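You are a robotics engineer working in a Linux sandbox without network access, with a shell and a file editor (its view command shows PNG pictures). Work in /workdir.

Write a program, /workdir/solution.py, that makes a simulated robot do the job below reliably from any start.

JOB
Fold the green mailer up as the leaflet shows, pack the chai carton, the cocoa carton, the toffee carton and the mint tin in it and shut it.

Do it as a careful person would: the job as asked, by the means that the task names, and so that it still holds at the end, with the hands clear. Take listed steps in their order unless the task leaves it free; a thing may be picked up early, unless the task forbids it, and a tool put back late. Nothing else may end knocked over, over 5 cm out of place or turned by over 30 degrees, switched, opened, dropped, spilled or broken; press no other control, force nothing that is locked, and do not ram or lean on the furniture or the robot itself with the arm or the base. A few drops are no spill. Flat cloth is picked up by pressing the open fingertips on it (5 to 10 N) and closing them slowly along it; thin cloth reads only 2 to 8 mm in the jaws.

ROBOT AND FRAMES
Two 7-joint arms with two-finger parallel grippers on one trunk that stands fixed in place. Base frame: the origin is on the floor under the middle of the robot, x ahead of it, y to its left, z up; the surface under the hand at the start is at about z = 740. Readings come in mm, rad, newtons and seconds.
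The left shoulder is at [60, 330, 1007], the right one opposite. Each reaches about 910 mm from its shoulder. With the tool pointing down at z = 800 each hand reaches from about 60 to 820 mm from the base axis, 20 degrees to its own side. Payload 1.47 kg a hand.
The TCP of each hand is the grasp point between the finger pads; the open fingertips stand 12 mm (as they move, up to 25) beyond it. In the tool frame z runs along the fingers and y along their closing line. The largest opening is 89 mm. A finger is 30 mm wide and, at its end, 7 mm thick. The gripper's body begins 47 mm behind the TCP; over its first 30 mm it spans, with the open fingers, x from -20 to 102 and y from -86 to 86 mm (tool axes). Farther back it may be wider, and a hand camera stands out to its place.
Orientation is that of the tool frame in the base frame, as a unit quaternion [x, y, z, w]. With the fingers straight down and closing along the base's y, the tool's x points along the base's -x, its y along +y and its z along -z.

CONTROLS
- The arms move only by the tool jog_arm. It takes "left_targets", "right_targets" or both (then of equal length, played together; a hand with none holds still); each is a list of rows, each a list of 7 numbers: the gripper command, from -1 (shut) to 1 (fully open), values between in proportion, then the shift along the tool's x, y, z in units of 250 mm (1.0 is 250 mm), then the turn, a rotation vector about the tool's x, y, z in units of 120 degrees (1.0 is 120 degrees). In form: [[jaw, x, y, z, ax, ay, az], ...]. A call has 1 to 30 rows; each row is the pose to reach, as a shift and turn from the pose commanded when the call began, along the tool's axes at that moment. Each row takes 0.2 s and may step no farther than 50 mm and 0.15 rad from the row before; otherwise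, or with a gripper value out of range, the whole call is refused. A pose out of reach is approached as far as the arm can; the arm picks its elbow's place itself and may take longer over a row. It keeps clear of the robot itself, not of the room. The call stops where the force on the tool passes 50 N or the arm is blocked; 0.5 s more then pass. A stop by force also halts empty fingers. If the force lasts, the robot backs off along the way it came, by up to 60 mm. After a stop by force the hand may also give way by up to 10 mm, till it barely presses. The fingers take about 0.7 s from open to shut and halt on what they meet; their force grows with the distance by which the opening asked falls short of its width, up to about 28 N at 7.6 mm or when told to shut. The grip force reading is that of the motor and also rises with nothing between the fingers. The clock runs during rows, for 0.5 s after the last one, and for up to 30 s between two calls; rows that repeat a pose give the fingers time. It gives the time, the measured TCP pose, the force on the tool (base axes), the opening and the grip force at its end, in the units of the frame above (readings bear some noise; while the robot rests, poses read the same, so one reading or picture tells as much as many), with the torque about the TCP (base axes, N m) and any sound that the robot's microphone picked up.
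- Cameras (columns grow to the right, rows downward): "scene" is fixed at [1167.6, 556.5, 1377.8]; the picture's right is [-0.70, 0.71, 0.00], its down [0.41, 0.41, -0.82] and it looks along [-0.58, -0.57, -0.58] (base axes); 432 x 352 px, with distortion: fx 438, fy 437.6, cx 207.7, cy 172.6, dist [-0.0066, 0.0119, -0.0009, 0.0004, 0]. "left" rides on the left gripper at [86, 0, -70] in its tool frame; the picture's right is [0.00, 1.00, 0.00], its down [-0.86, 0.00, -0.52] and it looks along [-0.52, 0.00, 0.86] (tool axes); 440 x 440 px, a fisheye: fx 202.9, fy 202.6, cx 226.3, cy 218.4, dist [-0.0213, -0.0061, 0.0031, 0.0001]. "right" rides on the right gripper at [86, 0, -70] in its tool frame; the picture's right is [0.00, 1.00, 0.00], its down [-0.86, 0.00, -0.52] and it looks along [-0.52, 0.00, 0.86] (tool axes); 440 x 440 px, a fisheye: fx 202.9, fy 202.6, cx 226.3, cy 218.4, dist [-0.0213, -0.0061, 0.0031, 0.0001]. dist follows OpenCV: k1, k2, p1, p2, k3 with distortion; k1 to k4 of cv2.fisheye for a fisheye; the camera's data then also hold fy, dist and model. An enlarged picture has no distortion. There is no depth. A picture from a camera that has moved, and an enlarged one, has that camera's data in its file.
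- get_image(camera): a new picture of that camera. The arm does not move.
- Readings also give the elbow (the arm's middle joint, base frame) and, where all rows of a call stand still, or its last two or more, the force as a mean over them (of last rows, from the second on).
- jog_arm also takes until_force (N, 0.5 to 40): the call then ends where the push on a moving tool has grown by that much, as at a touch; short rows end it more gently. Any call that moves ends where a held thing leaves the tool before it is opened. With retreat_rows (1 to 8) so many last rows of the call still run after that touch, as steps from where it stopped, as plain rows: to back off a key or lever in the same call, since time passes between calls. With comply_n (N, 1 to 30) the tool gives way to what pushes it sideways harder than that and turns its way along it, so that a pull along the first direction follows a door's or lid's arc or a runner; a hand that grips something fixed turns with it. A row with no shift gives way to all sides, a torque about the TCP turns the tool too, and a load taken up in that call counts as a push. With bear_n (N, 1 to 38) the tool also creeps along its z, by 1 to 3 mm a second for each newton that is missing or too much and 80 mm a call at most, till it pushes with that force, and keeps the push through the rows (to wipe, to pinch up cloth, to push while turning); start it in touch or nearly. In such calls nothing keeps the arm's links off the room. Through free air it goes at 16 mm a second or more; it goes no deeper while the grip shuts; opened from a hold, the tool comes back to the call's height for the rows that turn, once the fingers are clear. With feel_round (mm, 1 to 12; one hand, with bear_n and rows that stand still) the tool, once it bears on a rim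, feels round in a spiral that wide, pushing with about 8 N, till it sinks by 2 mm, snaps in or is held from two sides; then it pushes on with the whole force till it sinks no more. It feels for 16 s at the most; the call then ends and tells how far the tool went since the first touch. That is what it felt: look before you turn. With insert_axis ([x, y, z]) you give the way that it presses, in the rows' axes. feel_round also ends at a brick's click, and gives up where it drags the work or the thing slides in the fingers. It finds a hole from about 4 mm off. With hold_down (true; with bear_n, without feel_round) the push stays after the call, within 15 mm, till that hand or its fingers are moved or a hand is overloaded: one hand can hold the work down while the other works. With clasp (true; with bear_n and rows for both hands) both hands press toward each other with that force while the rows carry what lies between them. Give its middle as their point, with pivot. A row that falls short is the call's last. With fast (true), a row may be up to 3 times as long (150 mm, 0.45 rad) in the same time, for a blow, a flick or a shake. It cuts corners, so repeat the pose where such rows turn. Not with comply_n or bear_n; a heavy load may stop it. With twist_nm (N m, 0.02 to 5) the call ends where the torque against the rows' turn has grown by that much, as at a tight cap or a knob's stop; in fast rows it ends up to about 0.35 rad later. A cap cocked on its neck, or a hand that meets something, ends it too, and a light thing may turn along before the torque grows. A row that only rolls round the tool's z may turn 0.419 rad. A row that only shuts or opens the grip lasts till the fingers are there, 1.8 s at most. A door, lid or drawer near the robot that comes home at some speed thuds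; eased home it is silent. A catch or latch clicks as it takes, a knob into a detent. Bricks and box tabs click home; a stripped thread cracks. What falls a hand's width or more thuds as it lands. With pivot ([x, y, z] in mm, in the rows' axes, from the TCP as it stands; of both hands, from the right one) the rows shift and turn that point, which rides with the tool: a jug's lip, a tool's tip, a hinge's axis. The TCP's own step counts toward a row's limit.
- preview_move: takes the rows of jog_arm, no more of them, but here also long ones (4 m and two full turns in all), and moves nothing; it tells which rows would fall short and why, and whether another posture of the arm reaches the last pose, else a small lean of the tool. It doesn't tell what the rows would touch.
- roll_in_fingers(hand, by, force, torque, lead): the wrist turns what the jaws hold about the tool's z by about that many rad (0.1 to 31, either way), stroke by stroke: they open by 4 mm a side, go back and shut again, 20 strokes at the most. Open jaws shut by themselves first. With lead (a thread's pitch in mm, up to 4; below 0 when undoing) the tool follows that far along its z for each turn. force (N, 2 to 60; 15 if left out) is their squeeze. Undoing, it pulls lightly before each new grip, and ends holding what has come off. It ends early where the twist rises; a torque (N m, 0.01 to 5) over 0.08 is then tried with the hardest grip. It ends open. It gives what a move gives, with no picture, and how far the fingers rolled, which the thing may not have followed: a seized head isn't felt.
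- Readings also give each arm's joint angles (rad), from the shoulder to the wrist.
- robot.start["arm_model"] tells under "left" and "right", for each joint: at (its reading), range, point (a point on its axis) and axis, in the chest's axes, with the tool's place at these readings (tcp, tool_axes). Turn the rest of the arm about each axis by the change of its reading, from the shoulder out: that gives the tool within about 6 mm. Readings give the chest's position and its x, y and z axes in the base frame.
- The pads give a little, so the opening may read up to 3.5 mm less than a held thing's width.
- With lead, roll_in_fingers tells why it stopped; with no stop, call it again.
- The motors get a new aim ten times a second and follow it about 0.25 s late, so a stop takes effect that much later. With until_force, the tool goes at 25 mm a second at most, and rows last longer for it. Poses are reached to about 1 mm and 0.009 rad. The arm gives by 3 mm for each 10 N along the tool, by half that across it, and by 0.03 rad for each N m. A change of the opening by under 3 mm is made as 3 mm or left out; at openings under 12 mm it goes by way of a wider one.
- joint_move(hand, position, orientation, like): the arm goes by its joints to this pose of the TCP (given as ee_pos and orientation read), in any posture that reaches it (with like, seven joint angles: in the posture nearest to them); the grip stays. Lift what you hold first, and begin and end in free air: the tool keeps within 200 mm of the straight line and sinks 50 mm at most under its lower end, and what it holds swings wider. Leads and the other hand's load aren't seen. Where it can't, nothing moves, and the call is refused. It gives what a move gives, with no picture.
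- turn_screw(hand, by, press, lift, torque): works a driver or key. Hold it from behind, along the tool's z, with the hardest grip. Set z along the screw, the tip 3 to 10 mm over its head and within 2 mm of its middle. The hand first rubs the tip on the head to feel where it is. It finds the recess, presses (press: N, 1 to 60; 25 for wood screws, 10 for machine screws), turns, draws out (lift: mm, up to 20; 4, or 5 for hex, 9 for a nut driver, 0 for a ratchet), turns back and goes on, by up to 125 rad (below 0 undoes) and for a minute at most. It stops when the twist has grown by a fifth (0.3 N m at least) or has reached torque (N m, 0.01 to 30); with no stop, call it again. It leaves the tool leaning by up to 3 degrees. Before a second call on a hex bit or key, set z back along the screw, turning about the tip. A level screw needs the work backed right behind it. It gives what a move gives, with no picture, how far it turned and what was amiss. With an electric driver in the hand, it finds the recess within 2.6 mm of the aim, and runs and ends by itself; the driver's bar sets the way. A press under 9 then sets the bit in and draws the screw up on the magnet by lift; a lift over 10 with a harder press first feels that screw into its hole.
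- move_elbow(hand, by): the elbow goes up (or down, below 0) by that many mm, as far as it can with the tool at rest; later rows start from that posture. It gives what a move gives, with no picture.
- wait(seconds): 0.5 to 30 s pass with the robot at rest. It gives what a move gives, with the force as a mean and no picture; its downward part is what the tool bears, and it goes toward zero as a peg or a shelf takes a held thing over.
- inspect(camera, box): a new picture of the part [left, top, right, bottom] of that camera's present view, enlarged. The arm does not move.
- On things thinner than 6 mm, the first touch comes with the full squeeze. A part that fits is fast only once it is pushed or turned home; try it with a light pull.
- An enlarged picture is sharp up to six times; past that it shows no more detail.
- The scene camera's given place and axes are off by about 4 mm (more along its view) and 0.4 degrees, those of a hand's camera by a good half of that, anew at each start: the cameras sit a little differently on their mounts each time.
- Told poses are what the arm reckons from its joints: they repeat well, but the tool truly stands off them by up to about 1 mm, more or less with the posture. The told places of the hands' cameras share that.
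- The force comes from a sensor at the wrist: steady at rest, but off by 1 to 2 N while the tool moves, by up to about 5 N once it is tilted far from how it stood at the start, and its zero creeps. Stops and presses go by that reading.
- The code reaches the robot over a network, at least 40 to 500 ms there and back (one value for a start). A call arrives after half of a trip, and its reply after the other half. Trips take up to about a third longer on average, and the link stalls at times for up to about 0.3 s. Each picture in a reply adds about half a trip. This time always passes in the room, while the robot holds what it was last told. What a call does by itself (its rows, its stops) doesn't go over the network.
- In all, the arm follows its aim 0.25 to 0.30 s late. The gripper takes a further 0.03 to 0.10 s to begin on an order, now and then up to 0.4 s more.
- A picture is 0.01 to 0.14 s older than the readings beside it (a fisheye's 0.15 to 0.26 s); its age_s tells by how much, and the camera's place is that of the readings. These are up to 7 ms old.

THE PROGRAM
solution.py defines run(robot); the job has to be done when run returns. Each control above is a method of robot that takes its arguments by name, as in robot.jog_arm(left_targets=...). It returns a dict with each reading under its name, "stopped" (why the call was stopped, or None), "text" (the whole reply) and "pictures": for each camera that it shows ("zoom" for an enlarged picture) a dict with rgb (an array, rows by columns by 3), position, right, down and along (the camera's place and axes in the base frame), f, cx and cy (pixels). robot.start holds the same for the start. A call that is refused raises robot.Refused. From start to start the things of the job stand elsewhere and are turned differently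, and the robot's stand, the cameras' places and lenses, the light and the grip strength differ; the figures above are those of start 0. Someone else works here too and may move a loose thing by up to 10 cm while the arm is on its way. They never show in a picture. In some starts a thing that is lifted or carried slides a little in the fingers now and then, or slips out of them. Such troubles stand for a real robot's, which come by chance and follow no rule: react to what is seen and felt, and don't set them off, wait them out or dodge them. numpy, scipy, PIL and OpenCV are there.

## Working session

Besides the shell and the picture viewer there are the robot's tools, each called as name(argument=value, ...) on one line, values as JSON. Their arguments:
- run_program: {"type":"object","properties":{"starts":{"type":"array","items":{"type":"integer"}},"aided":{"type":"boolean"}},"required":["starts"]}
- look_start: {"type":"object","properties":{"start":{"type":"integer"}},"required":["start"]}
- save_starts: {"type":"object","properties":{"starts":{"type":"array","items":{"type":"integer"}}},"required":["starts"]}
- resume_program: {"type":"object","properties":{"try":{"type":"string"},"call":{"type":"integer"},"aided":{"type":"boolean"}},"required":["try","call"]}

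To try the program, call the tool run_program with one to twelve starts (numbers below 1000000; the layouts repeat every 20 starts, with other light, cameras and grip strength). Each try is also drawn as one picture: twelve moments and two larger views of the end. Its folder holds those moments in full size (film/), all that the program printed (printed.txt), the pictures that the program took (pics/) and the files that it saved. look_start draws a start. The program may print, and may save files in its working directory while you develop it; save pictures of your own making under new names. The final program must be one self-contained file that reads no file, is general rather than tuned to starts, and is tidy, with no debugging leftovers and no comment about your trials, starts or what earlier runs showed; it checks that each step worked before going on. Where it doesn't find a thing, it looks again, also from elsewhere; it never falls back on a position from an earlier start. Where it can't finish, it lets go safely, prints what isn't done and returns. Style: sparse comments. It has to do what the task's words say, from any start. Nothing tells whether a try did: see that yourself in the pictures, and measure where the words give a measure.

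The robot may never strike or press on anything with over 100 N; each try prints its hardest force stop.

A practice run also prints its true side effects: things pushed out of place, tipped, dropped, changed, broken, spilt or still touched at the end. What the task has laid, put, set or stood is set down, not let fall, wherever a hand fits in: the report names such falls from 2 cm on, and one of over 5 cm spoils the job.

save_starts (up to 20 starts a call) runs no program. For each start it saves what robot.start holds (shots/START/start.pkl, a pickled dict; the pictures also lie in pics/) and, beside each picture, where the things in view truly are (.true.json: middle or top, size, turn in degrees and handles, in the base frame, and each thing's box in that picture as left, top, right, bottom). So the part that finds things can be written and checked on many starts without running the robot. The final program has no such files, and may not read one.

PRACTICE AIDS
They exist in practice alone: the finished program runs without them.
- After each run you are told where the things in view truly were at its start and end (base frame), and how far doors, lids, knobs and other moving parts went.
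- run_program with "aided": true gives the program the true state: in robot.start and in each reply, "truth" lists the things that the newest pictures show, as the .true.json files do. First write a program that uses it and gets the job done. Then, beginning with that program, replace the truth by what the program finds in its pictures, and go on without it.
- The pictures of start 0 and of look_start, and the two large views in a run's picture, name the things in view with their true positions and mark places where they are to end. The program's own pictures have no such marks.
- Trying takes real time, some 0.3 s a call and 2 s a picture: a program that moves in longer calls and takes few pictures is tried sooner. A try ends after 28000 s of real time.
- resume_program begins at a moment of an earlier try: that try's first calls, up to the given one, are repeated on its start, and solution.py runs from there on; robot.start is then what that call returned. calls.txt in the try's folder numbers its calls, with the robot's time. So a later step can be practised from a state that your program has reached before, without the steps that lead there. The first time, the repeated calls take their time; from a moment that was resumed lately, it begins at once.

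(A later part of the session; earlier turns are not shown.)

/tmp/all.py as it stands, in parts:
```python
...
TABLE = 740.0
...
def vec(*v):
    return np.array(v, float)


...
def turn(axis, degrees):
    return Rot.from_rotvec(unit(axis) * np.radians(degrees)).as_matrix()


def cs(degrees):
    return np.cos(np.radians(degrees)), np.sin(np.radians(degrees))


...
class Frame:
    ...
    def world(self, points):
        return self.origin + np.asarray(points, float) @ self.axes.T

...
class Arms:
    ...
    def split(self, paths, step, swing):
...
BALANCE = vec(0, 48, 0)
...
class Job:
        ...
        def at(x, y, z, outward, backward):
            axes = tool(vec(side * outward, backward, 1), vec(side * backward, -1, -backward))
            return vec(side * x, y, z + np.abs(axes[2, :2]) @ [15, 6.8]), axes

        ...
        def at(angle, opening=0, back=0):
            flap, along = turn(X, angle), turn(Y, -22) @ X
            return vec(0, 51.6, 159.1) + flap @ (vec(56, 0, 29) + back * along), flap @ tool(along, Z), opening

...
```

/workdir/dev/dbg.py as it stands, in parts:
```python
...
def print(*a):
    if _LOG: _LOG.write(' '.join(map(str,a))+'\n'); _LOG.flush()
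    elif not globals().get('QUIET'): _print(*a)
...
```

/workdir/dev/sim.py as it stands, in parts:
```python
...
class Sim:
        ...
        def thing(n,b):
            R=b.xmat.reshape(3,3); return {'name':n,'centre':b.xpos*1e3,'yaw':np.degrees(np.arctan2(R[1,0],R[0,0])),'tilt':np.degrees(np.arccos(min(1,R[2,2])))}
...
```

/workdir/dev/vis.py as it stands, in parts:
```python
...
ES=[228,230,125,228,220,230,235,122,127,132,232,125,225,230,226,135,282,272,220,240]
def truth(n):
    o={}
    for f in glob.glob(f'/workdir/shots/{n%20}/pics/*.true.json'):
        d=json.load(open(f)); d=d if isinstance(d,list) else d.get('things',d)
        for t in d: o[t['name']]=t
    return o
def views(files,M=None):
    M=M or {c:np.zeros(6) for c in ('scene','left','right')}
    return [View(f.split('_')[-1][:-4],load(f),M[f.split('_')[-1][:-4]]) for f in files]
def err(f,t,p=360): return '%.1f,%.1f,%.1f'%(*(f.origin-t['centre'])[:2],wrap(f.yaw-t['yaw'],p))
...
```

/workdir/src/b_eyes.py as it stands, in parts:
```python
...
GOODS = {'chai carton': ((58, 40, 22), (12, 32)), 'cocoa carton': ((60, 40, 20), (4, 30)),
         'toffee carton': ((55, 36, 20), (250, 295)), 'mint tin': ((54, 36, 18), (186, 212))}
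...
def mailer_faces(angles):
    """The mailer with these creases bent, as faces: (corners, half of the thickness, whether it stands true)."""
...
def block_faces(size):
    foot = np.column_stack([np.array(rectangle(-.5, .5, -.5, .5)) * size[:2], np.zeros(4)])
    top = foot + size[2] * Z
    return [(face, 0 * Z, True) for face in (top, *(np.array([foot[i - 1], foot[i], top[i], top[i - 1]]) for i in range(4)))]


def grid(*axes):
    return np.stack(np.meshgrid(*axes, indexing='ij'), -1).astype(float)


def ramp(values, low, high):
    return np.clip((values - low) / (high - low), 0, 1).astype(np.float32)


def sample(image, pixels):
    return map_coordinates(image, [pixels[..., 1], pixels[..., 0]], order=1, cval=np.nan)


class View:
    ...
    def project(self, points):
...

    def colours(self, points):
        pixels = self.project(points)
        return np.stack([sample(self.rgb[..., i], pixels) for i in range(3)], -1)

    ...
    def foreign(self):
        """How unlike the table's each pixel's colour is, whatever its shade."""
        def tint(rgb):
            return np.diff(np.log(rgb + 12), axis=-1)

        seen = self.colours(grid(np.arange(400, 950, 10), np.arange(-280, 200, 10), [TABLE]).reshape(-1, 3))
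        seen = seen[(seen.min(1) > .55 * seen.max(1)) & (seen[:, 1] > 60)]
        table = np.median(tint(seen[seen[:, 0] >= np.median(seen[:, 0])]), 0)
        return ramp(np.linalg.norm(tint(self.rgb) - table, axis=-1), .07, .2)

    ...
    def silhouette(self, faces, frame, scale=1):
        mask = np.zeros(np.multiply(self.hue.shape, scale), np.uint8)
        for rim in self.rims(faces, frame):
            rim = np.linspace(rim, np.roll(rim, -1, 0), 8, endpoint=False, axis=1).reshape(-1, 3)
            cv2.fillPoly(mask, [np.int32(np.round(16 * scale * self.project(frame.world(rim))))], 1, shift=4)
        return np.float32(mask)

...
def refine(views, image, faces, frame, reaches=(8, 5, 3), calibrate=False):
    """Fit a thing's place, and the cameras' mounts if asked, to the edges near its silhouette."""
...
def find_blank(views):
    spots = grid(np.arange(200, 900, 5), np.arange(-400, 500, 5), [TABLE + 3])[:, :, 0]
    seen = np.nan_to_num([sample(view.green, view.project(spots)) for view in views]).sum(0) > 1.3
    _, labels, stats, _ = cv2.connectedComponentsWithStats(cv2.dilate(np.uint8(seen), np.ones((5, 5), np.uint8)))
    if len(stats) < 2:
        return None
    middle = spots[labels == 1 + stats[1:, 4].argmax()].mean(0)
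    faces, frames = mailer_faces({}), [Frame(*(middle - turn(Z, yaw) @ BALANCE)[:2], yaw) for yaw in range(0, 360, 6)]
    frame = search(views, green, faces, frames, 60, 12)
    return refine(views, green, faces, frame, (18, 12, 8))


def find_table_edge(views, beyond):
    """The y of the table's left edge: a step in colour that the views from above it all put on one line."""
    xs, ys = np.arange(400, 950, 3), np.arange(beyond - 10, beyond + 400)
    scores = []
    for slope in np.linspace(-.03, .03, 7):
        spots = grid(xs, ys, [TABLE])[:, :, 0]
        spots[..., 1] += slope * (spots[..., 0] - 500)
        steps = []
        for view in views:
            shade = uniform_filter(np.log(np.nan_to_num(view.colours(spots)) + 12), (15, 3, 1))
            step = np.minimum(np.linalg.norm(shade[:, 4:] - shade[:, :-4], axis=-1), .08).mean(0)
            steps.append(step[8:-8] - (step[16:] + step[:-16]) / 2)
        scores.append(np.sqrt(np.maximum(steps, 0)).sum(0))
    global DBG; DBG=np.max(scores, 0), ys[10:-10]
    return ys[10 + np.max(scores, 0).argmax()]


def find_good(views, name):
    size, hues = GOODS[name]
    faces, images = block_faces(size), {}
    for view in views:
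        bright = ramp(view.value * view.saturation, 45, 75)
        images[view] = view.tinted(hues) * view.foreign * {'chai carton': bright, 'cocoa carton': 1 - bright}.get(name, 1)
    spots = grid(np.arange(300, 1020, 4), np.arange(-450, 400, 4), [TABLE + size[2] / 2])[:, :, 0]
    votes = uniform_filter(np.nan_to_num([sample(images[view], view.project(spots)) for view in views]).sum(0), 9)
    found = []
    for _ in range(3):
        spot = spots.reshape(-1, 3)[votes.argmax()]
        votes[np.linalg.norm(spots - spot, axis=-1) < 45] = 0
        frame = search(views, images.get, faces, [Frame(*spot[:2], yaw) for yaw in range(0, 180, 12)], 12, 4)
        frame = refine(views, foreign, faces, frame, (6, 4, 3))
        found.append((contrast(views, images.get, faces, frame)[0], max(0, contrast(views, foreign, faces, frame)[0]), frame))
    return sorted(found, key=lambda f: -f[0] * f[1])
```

View /workdir/pics/m.png

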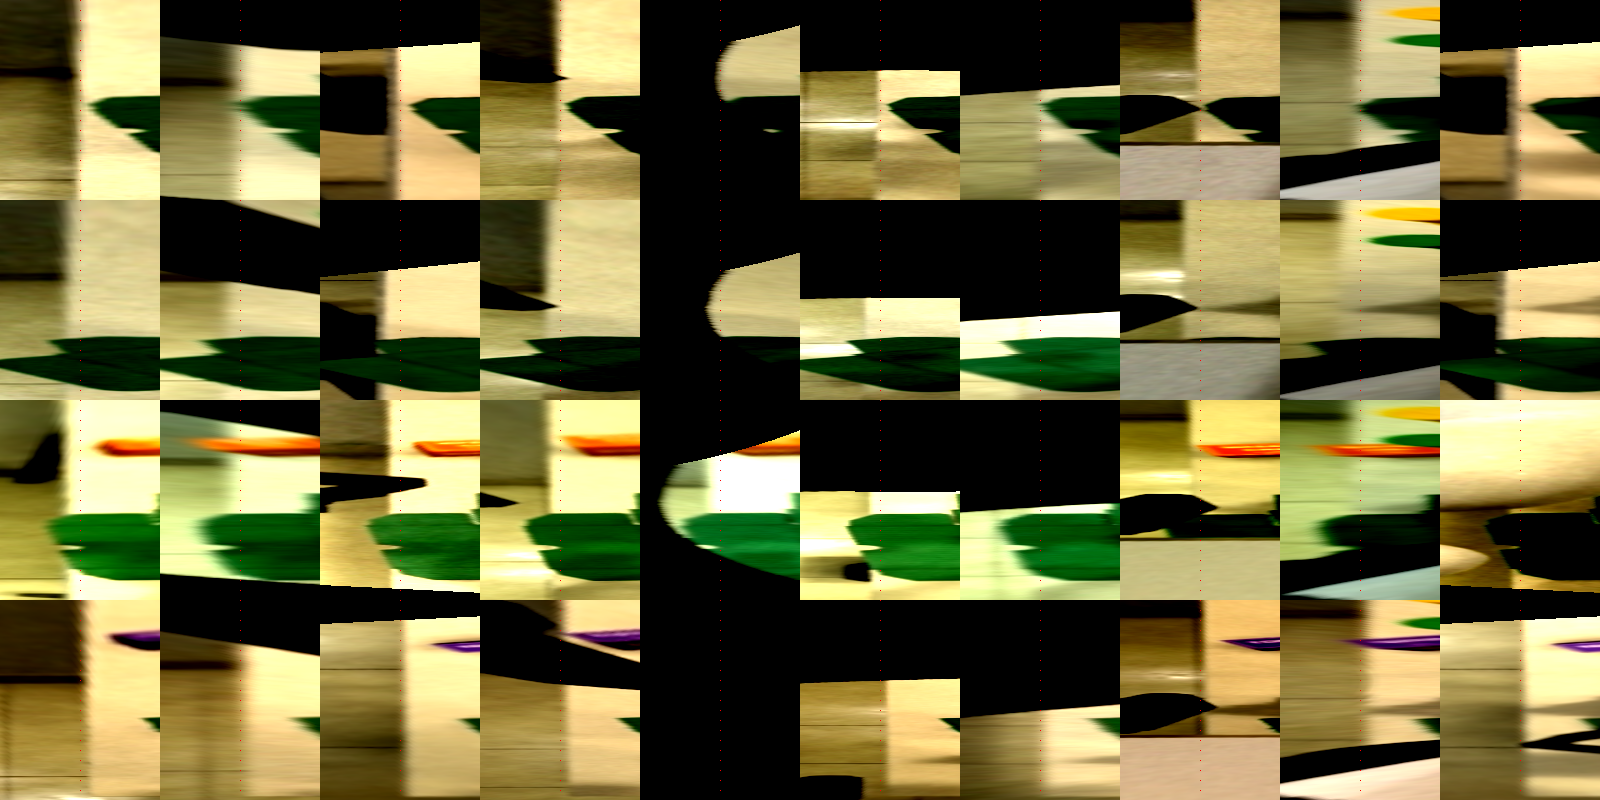

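```bash
cd /workdir && python3 - <<'E'
s=open('src/b_eyes.py').read()
a=s.index('def find_table_edge'); b=s.index('def find_good')
s=s[:a]+'''def find_table_edge(views, beyond):
    """The y of the table's left edge: a step in colour that all the views put on one line."""
    ys = np.arange(beyond, beyond + 400)
    spots = grid(np.arange(400, 1150, 3), ys, [TABLE])[:, :, 0]
    score = 0
    for view in views:
        shade = uniform_filter(np.log(np.nan_to_num(view.colours(spots)) + 12), (15, 3, 1))
        bare = view.at(view.foreign, spots[:, :-4] - 4 * Y) < .5
        step = (bare * np.minimum(np.linalg.norm(shade[:, 4:] - shade[:, :-4], axis=-1), .2)).mean(0)
        score = score + np.sqrt(np.maximum(step[8:-8] - np.maximum(step[16:], step[:-16]), 0))
    global DBG; DBG=score, ys[10:-10]
    return ys[10 + score.argmax()]


'''+s[b:]+'''

def find_leaflet(views, edge):
    """Points on the leaflet, which leans at the right: the plane on which the views agree about its green drawings."""
    def sheet(foot, lean):
        x, up = np.moveaxis(grid(np.arange(250, 950, 8), np.arange(0, 330, 8)), -1, 0)
        return np.stack([x, foot - up * cs(lean)[1], TABLE + up * cs(lean)[0]], -1)

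    def agreement(points):
        seen = np.nan_to_num([view.at(view.green, points) for view in views])
        return (seen.sum(0) ** 2 - (seen ** 2).sum(0))[:, 3:].sum(1)

    points = max((sheet(foot, lean) for foot in np.arange(edge - 620, edge - 380, 6) for lean in range(15, 50, 5)),
                 key=lambda p: agreement(p).sum())
    shown = np.nan_to_num([view.at(view.foreign, points[:, 2:12]) - .7 for view in views]).sum((0, 2))
    middle = np.convolve(shown, np.ones(53), 'same').argmax()
    return points[max(0, middle - 27):middle + 28].reshape(-1, 3)


def find_obstacles(views, known, leaflet):
    """Points over the far part of the table behind which no view shows bare table or a known thing."""
    spots = grid(np.arange(620, 1020, 6), np.arange(leaflet[:, 1].max() + 50, 360, 6), TABLE + vec(15, 32, 49, 66, 83, 100))
    seen = []
    for view in views:
        explained = sum(view.silhouette(*thing) for thing in known) * (view.camera != 'scene')
        unknown = view.foreign * (cv2.dilate(explained, np.ones((5, 5))) == 0)
        seen.append(view.at(cv2.morphologyEx(unknown, cv2.MORPH_CLOSE, np.ones((7, 7))), spots))
    solid = ~(np.array(seen) < .5).any(0) & (np.isfinite(seen).sum(0) > 1)
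    return spots[binary_opening(solid, np.ones((3, 3, 1)))]
'''
s=s.replace('''        return ramp(np.linalg.norm(tint(self.rgb) - table, axis=-1), .07, .2)''','''        off = np.linalg.norm(tint(cv2.blur(self.rgb, (3, 3))) - tint(table), axis=-1)
        return np.maximum(ramp(off, .045, .1), ramp(self.value / table.max(), .4, .3))''')
s=s.replace("table = np.median(tint(seen[seen[:, 0] >= np.median(seen[:, 0])]), 0)","table = np.median(seen[seen[:, 0] >= np.median(seen[:, 0])], 0)")
s=s.replace('''    def colours(self, points):''','''    def at(self, image, points):
        return sample(image, self.project(points))

    def colours(self, points):''')
s=s.replace("sample(view.green, view.project(spots))","view.at(view.green, spots)").replace("sample(images[view], view.project(spots))","view.at(images[view], spots)")
open('src/b_eyes.py','w').write(s)
E
cat > /tmp/v2.py <<'E'
import sys; sys.path.insert(0,'/workdir/dev')
from vis import *
import vis
ims=[]
for n in (20,27,31,36):
    fs=[f for f in sorted(glob.glob(f'/workdir/runs/024_start{n}/pics/*.png')) if int(f.split('/')[-1][:3]) in (0,3,4,7,8,10,11,12)]
    A=views(fs); V=A[:7]; T=truth(n)
    f=find_blank(V); f=refine(V,green,mailer_faces({}),f,(10,6,4,3),True)
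    e=find_table_edge(V,int(f.world(BALANCE)[1])); s,y=vis.DBG
    print(n,err(f,T['green mailer']),'edge',e-ES[n%20],'%.2f %.2f'%(s.max(),s[abs(y-e)>10].max())); K=[(mailer_faces({}),f)]
    for g in GOODS:
        t=time.time(); c=find_good(A[7:],g); print('   ',g,err(c[0][2],T[g],180),['%.2f %.2f'%k[:2] for k in c],'%.1fs'%(time.time()-t)); K.append((block_faces(GOODS[g][0]),c[0][2]))
    t=time.time(); L=find_leaflet(A,e); print('  leaflet',L.min(0),L.max(0),T.get('leaflet',{}).get('centre'),time.time()-t)
    O=find_obstacles(A[7:],K,L); im=np.zeros((500,800,3),np.uint8)
    for p in sorted([*O,*L],key=lambda p:p[2]): cv2.circle(im,(int(360-p[1]),int(1030-p[0])),3,[int(c) for c in cv2.applyColorMap(np.uint8([[min(255,(p[2]-740)*2.5)]]),cv2.COLORMAP_JET)[0,0,::-1]],-1)
    for fc,fr in K:
        for c in fc: w=fr.world(c[0]); cv2.polylines(im,[np.int32(np.c_[360-w[:,1],1030-w[:,0]])],True,(255,255,255))
    ims.append(im)
sheet(ims,2)
E
python3 /tmp/v2.py; python3 -c "
from PIL import Image; i=Image.open('/workdir/pics/m.png'); i.resize((i.width*2//3,i.height*2//3)).save('/workdir/pics/m.png')"
```

```text
20 -0.2,-0.1,-0.2 edge 3 1.86 0.40
    chai carton 0.1,-0.4,0.8 ['0.77 0.42', '0.19 0.32', '0.15 0.09'] 0.5s
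    cocoa carton -0.4,-2.0,-0.4 ['0.76 0.55', '0.21 0.20', '0.23 0.16'] 0.7s
    toffee carton 0.2,0.1,-0.1 ['0.49 0.70', '0.08 0.20', '0.10 0.04'] 0.9s
    mint tin 0.8,-0.7,1.5 ['0.60 0.70', '0.22 0.27', '0.04 0.07'] 1.0s
  leaflet [ 354.         -383.61878985  740.        ] [ 786.         -245.         1037.26895415] [571.0, -339.0, 873.0] 1.6557843685150146
27 0.1,0.6,-0.3 edge 7 1.39 0.53
    chai carton 0.7,1.4,-0.1 ['0.79 0.57', '0.17 0.11', '0.14 0.04'] 0.9s
    cocoa carton 0.8,-0.4,0.7 ['0.49 0.73', '0.24 0.38', '0.08 0.12'] 0.9s
    toffee carton -0.5,-0.4,-0.7 ['0.49 0.84', '0.14 0.21', '0.14 0.17'] 1.0s
    mint tin -0.8,2.0,-0.6 ['0.70 0.87', '0.14 0.26', '0.11 0.06'] 0.6s
  leaflet [ 282. -481.  740.] [ 714.         -317.         1024.05633244] [499.0, -416.0, 873.0] 1.6093075275421143
31 0.6,-1.0,0.2 edge 7 1.35 0.44
    chai carton 0.7,0.4,0.4 ['0.51 0.25', '0.21 0.25', '0.16 0.07'] 0.5s
    cocoa carton 1.0,-0.1,-0.5 ['0.24 0.55', '0.12 0.13', '0.05 0.06'] 0.6s
    toffee carton 1.3,-0.7,0.3 ['0.28 0.83', '0.08 0.15', '0.00 0.04'] 0.5s
    mint tin 0.7,0.1,0.5 ['0.56 0.69', '0.24 0.16', '0.15 0.24'] 0.5s
  leaflet [ 370. -496.  740.] [ 802.         -332.         1024.05633244] [582.0, -430.0, 873.0] 1.0657472610473633
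36 1.0,-0.5,0.2 edge -2 1.85 0.52
    chai carton 1.8,-0.6,-0.0 ['0.85 0.66', '0.25 0.33', '0.28 0.22'] 0.9s
    cocoa carton 1.8,-0.9,0.2 ['0.51 0.78', '0.20 0.41', '0.13 0.33'] 0.9s
    toffee carton 1.5,0.5,1.0 ['0.31 0.88', '0.10 0.28', '0.04 0.10'] 0.9s
    mint tin 1.8,-0.6,0.1 ['0.52 0.90', '0.18 0.30', '-0.07 0.04'] 0.9s
  leaflet [ 370. -342.  740.] [ 802.         -178.         1024.05633244] [588.0, -276.0, 873.0] 1.912386178970337
```

View /workdir/pics/m.png

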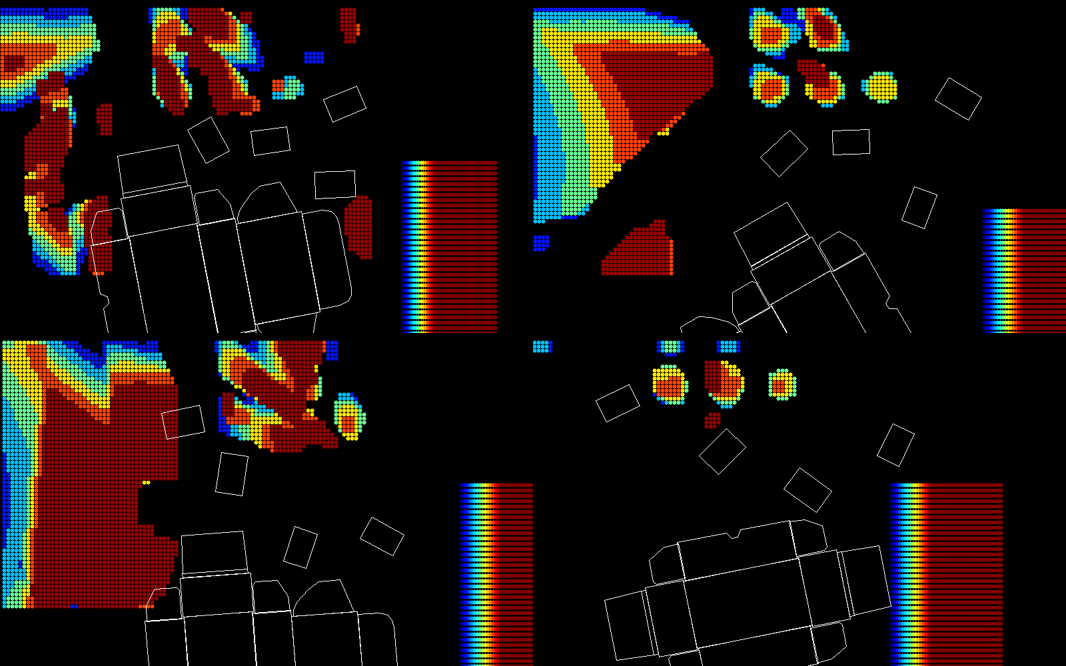

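```bash
cd /workdir && python3 - <<'E'
s=open('src/b_eyes.py').read()
a=s.index('def find_obstacles')
s=s[:a]+'''def find_jars(views, leaflet, edge):
    """Points on the jars: upright columns behind which no view shows bare table."""
    spots = grid(np.arange(620, 1020, 4), np.arange(leaflet[:, 1].max() + 50, edge - 20, 4), TABLE + vec(15, 35, 50, 62))
    seen = [uniform_filter(1 - (view.at(view.foreign, spots) < .1).mean(-1), 9) for view in views]
    score, spots, points = np.min(seen, 0), spots[:, :, 0] - 15 * Z, np.zeros((0, 3))
    while score.max() > .7:
        near = np.linalg.norm(spots - spots.reshape(-1, 3)[score.argmax()], axis=-1)
        middle = spots[(near < 25) & (score > score.max() - .1)].mean(0)
        points = np.vstack([points, [middle + turn(Z, a) @ vec(26, 0, z) for a in range(0, 360, 20) for z in range(10, 81, 10)]])
        print('jar',middle[:2].round(),round(score.max(),2),end=' ')
        score[near < 55] = 0
    print(score.max())
    return points
'''
s=s.replace("off = np.linalg.norm(tint(cv2.blur(self.rgb, (3, 3))) - tint(table), axis=-1)","off = np.linalg.norm(tint(self.rgb) - tint(table), axis=-1)").replace("ramp(off, .045, .1), ramp(self.value / table.max(), .4, .3)","ramp(off, .04, .2), ramp(self.value / table.max(), .45, .3)")
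s=s.replace("shown = np.nan_to_num([view.at(view.foreign, points[:, 2:12]) - .7 for view in views])","shown = np.nan_to_num([np.sign(view.at(view.foreign, points[:, 2:12]) - .2) - .4 for view in views])")
open('src/b_eyes.py','w').write(s)
E
sed -i 's/find_obstacles(A\[7:\],K,L)/find_jars(A[7:],L,e)/' /tmp/v2.py; python3 /tmp/v2.py; python3 -c "
from PIL import Image; i=Image.open('/workdir/pics/m.png'); i.resize((i.width//2,i.height//2)).save('/workdir/pics/m.png')"
```

```text
20 -0.2,-0.1,-0.2 edge 3 1.83 0.41
    chai carton -0.2,-0.3,0.8 ['0.80 0.75', '0.17 0.27', '0.19 0.24'] 1.2s
    cocoa carton -0.3,-1.3,-0.5 ['0.69 0.66', '0.22 0.24', '0.13 0.11'] 1.2s
    toffee carton 0.3,0.1,0.3 ['0.50 0.81', '0.16 0.07', '0.06 0.16'] 1.1s
    mint tin 0.9,-0.8,1.5 ['0.61 0.79', '0.23 0.29', '0.03 0.07'] 1.0s
  leaflet [ 354.         -383.61878985  740.        ] [ 786.         -245.         1037.26895415] [571.0, -339.0, 873.0] 2.1487221717834473
jar [633. -55.] 1.0 jar [634.  10.] 1.0 jar [634.  66.] 1.0 jar [634. 122.] 1.0 jar [651. 173.] 1.0 jar [686. -84.] 1.0 jar [689. -20.] 1.0 jar [689.  36.] 1.0 jar [689.  92.] 1.0 jar [713. 138.] 1.0 jar [730.  62.] 1.0 jar [979. 103.] 1.0 jar [774. 120.] 1.0 jar [899. 103.] 0.98 jar [897.  15.] 0.97 jar [735. -23.] 0.97 jar [697. 198.] 0.96 jar [978.  16.] 0.95 jar [902. -64.] 0.94 jar [830.  56.] 0.92 jar [ 767. -118.] 0.78 jar [ 627. -116.] 0.77 jar [828. -26.] 0.75 jar [ 881. -130.] 0.75 0.6913580246913581
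27 0.1,0.6,-0.3 edge 7 1.39 0.53
    chai carton -0.1,1.8,-0.8 ['0.78 0.79', '0.21 0.20', '0.11 0.09'] 1.0s
    cocoa carton 0.6,-0.4,1.1 ['0.46 0.58', '0.23 0.35', '0.13 0.18'] 1.0s
    toffee carton -0.5,-0.5,-0.7 ['0.49 0.89', '0.17 0.17', '0.13 0.20'] 1.0s
    mint tin -0.7,2.1,-1.0 ['0.69 0.87', '0.10 0.22', '0.10 0.15'] 1.0s
  leaflet [ 282. -481.  740.] [ 714.         -317.         1024.05633244] [499.0, -416.0, 873.0] 2.252450942993164
jar [ 628. -116.] 1.0 jar [630. -58.] 1.0 jar [674. -28.] 1.0 jar [979.   5.] 1.0 jar [900.   5.] 0.99 jar [898. -82.] 0.99 jar [672. -95.] 0.97 jar [983. -80.] 0.97 jar [ 900. -162.] 0.94 jar [ 879. -264.] 0.91 jar [620.  -5.] 0.81 jar [ 817. -116.] 0.79 jar [ 724. -215.] 0.78 0.675925925925926
31 0.6,-1.0,0.2 edge 7 1.36 0.54
    chai carton 0.7,0.9,1.0 ['0.51 0.45', '0.20 0.33', '0.12 0.13'] 1.2s
    cocoa carton 0.9,-0.7,-1.4 ['0.23 0.47', '0.11 0.19', '0.07 0.10'] 1.2s
    toffee carton 1.3,-0.7,0.4 ['0.28 0.91', '0.09 0.11', '0.04 0.15'] 1.0s
    mint tin 0.9,-1.7,-0.1 ['0.47 0.72', '0.24 0.22', '0.15 0.22'] 1.0s
  leaflet [ 370. -496.  740.] [ 802.         -332.         1024.05633244] [582.0, -430.0, 873.0] 2.3102355003356934
jar [630.  20.] 1.0 jar [895.  -3.] 1.0 jar [969. -10.] 1.0 jar [899. -79.] 0.99 jar [885.  75.] 0.99 jar [986. -78.] 0.98 jar [ 904. -164.] 0.94 jar [1012.   29.] 0.94 jar [678.  23.] 0.92 jar [633.  71.] 0.86 jar [933. 108.] 0.86 jar [682. -89.] 0.77 jar [822.  -9.] 0.76 jar [ 996. -152.] 0.71 0.6851851851851851
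36 1.0,-0.5,0.2 edge -2 1.83 0.50
    chai carton 1.6,-0.6,-0.1 ['0.89 0.87', '0.27 0.33', '0.28 0.28'] 1.1s
    cocoa carton 1.9,-1.4,-0.1 ['0.41 0.58', '0.17 0.32', '0.12 0.26'] 1.1s
    toffee carton 1.5,0.4,0.9 ['0.31 0.93', '0.04 0.14', '0.06 0.07'] 1.2s
    mint tin 1.8,-0.6,-0.1 ['0.52 0.90', '0.14 0.21', '-0.10 0.00'] 0.9s
  leaflet [ 378. -342.  740.] [ 810.         -178.         1024.05633244] [588.0, -276.0, 873.0] 2.451460361480713
jar [715. -11.] 1.0 jar [638. -36.] 1.0 jar [639.  29.] 1.0 jar [639.  85.] 1.0 jar [639. 141.] 1.0 jar [670. -94.] 1.0 jar [697.  49.] 1.0 jar [698. 105.] 1.0 jar [952. 155.] 0.99 jar [952.  70.] 0.98 jar [952. -14.] 0.92 jar [847.  72.] 0.83 jar [1014.  155.] 0.79 jar [919. 230.] 0.78 jar [628. 191.] 0.78 jar [792. -46.] 0.77 jar [1014.   68.] 0.76 0.6635802469135803
```

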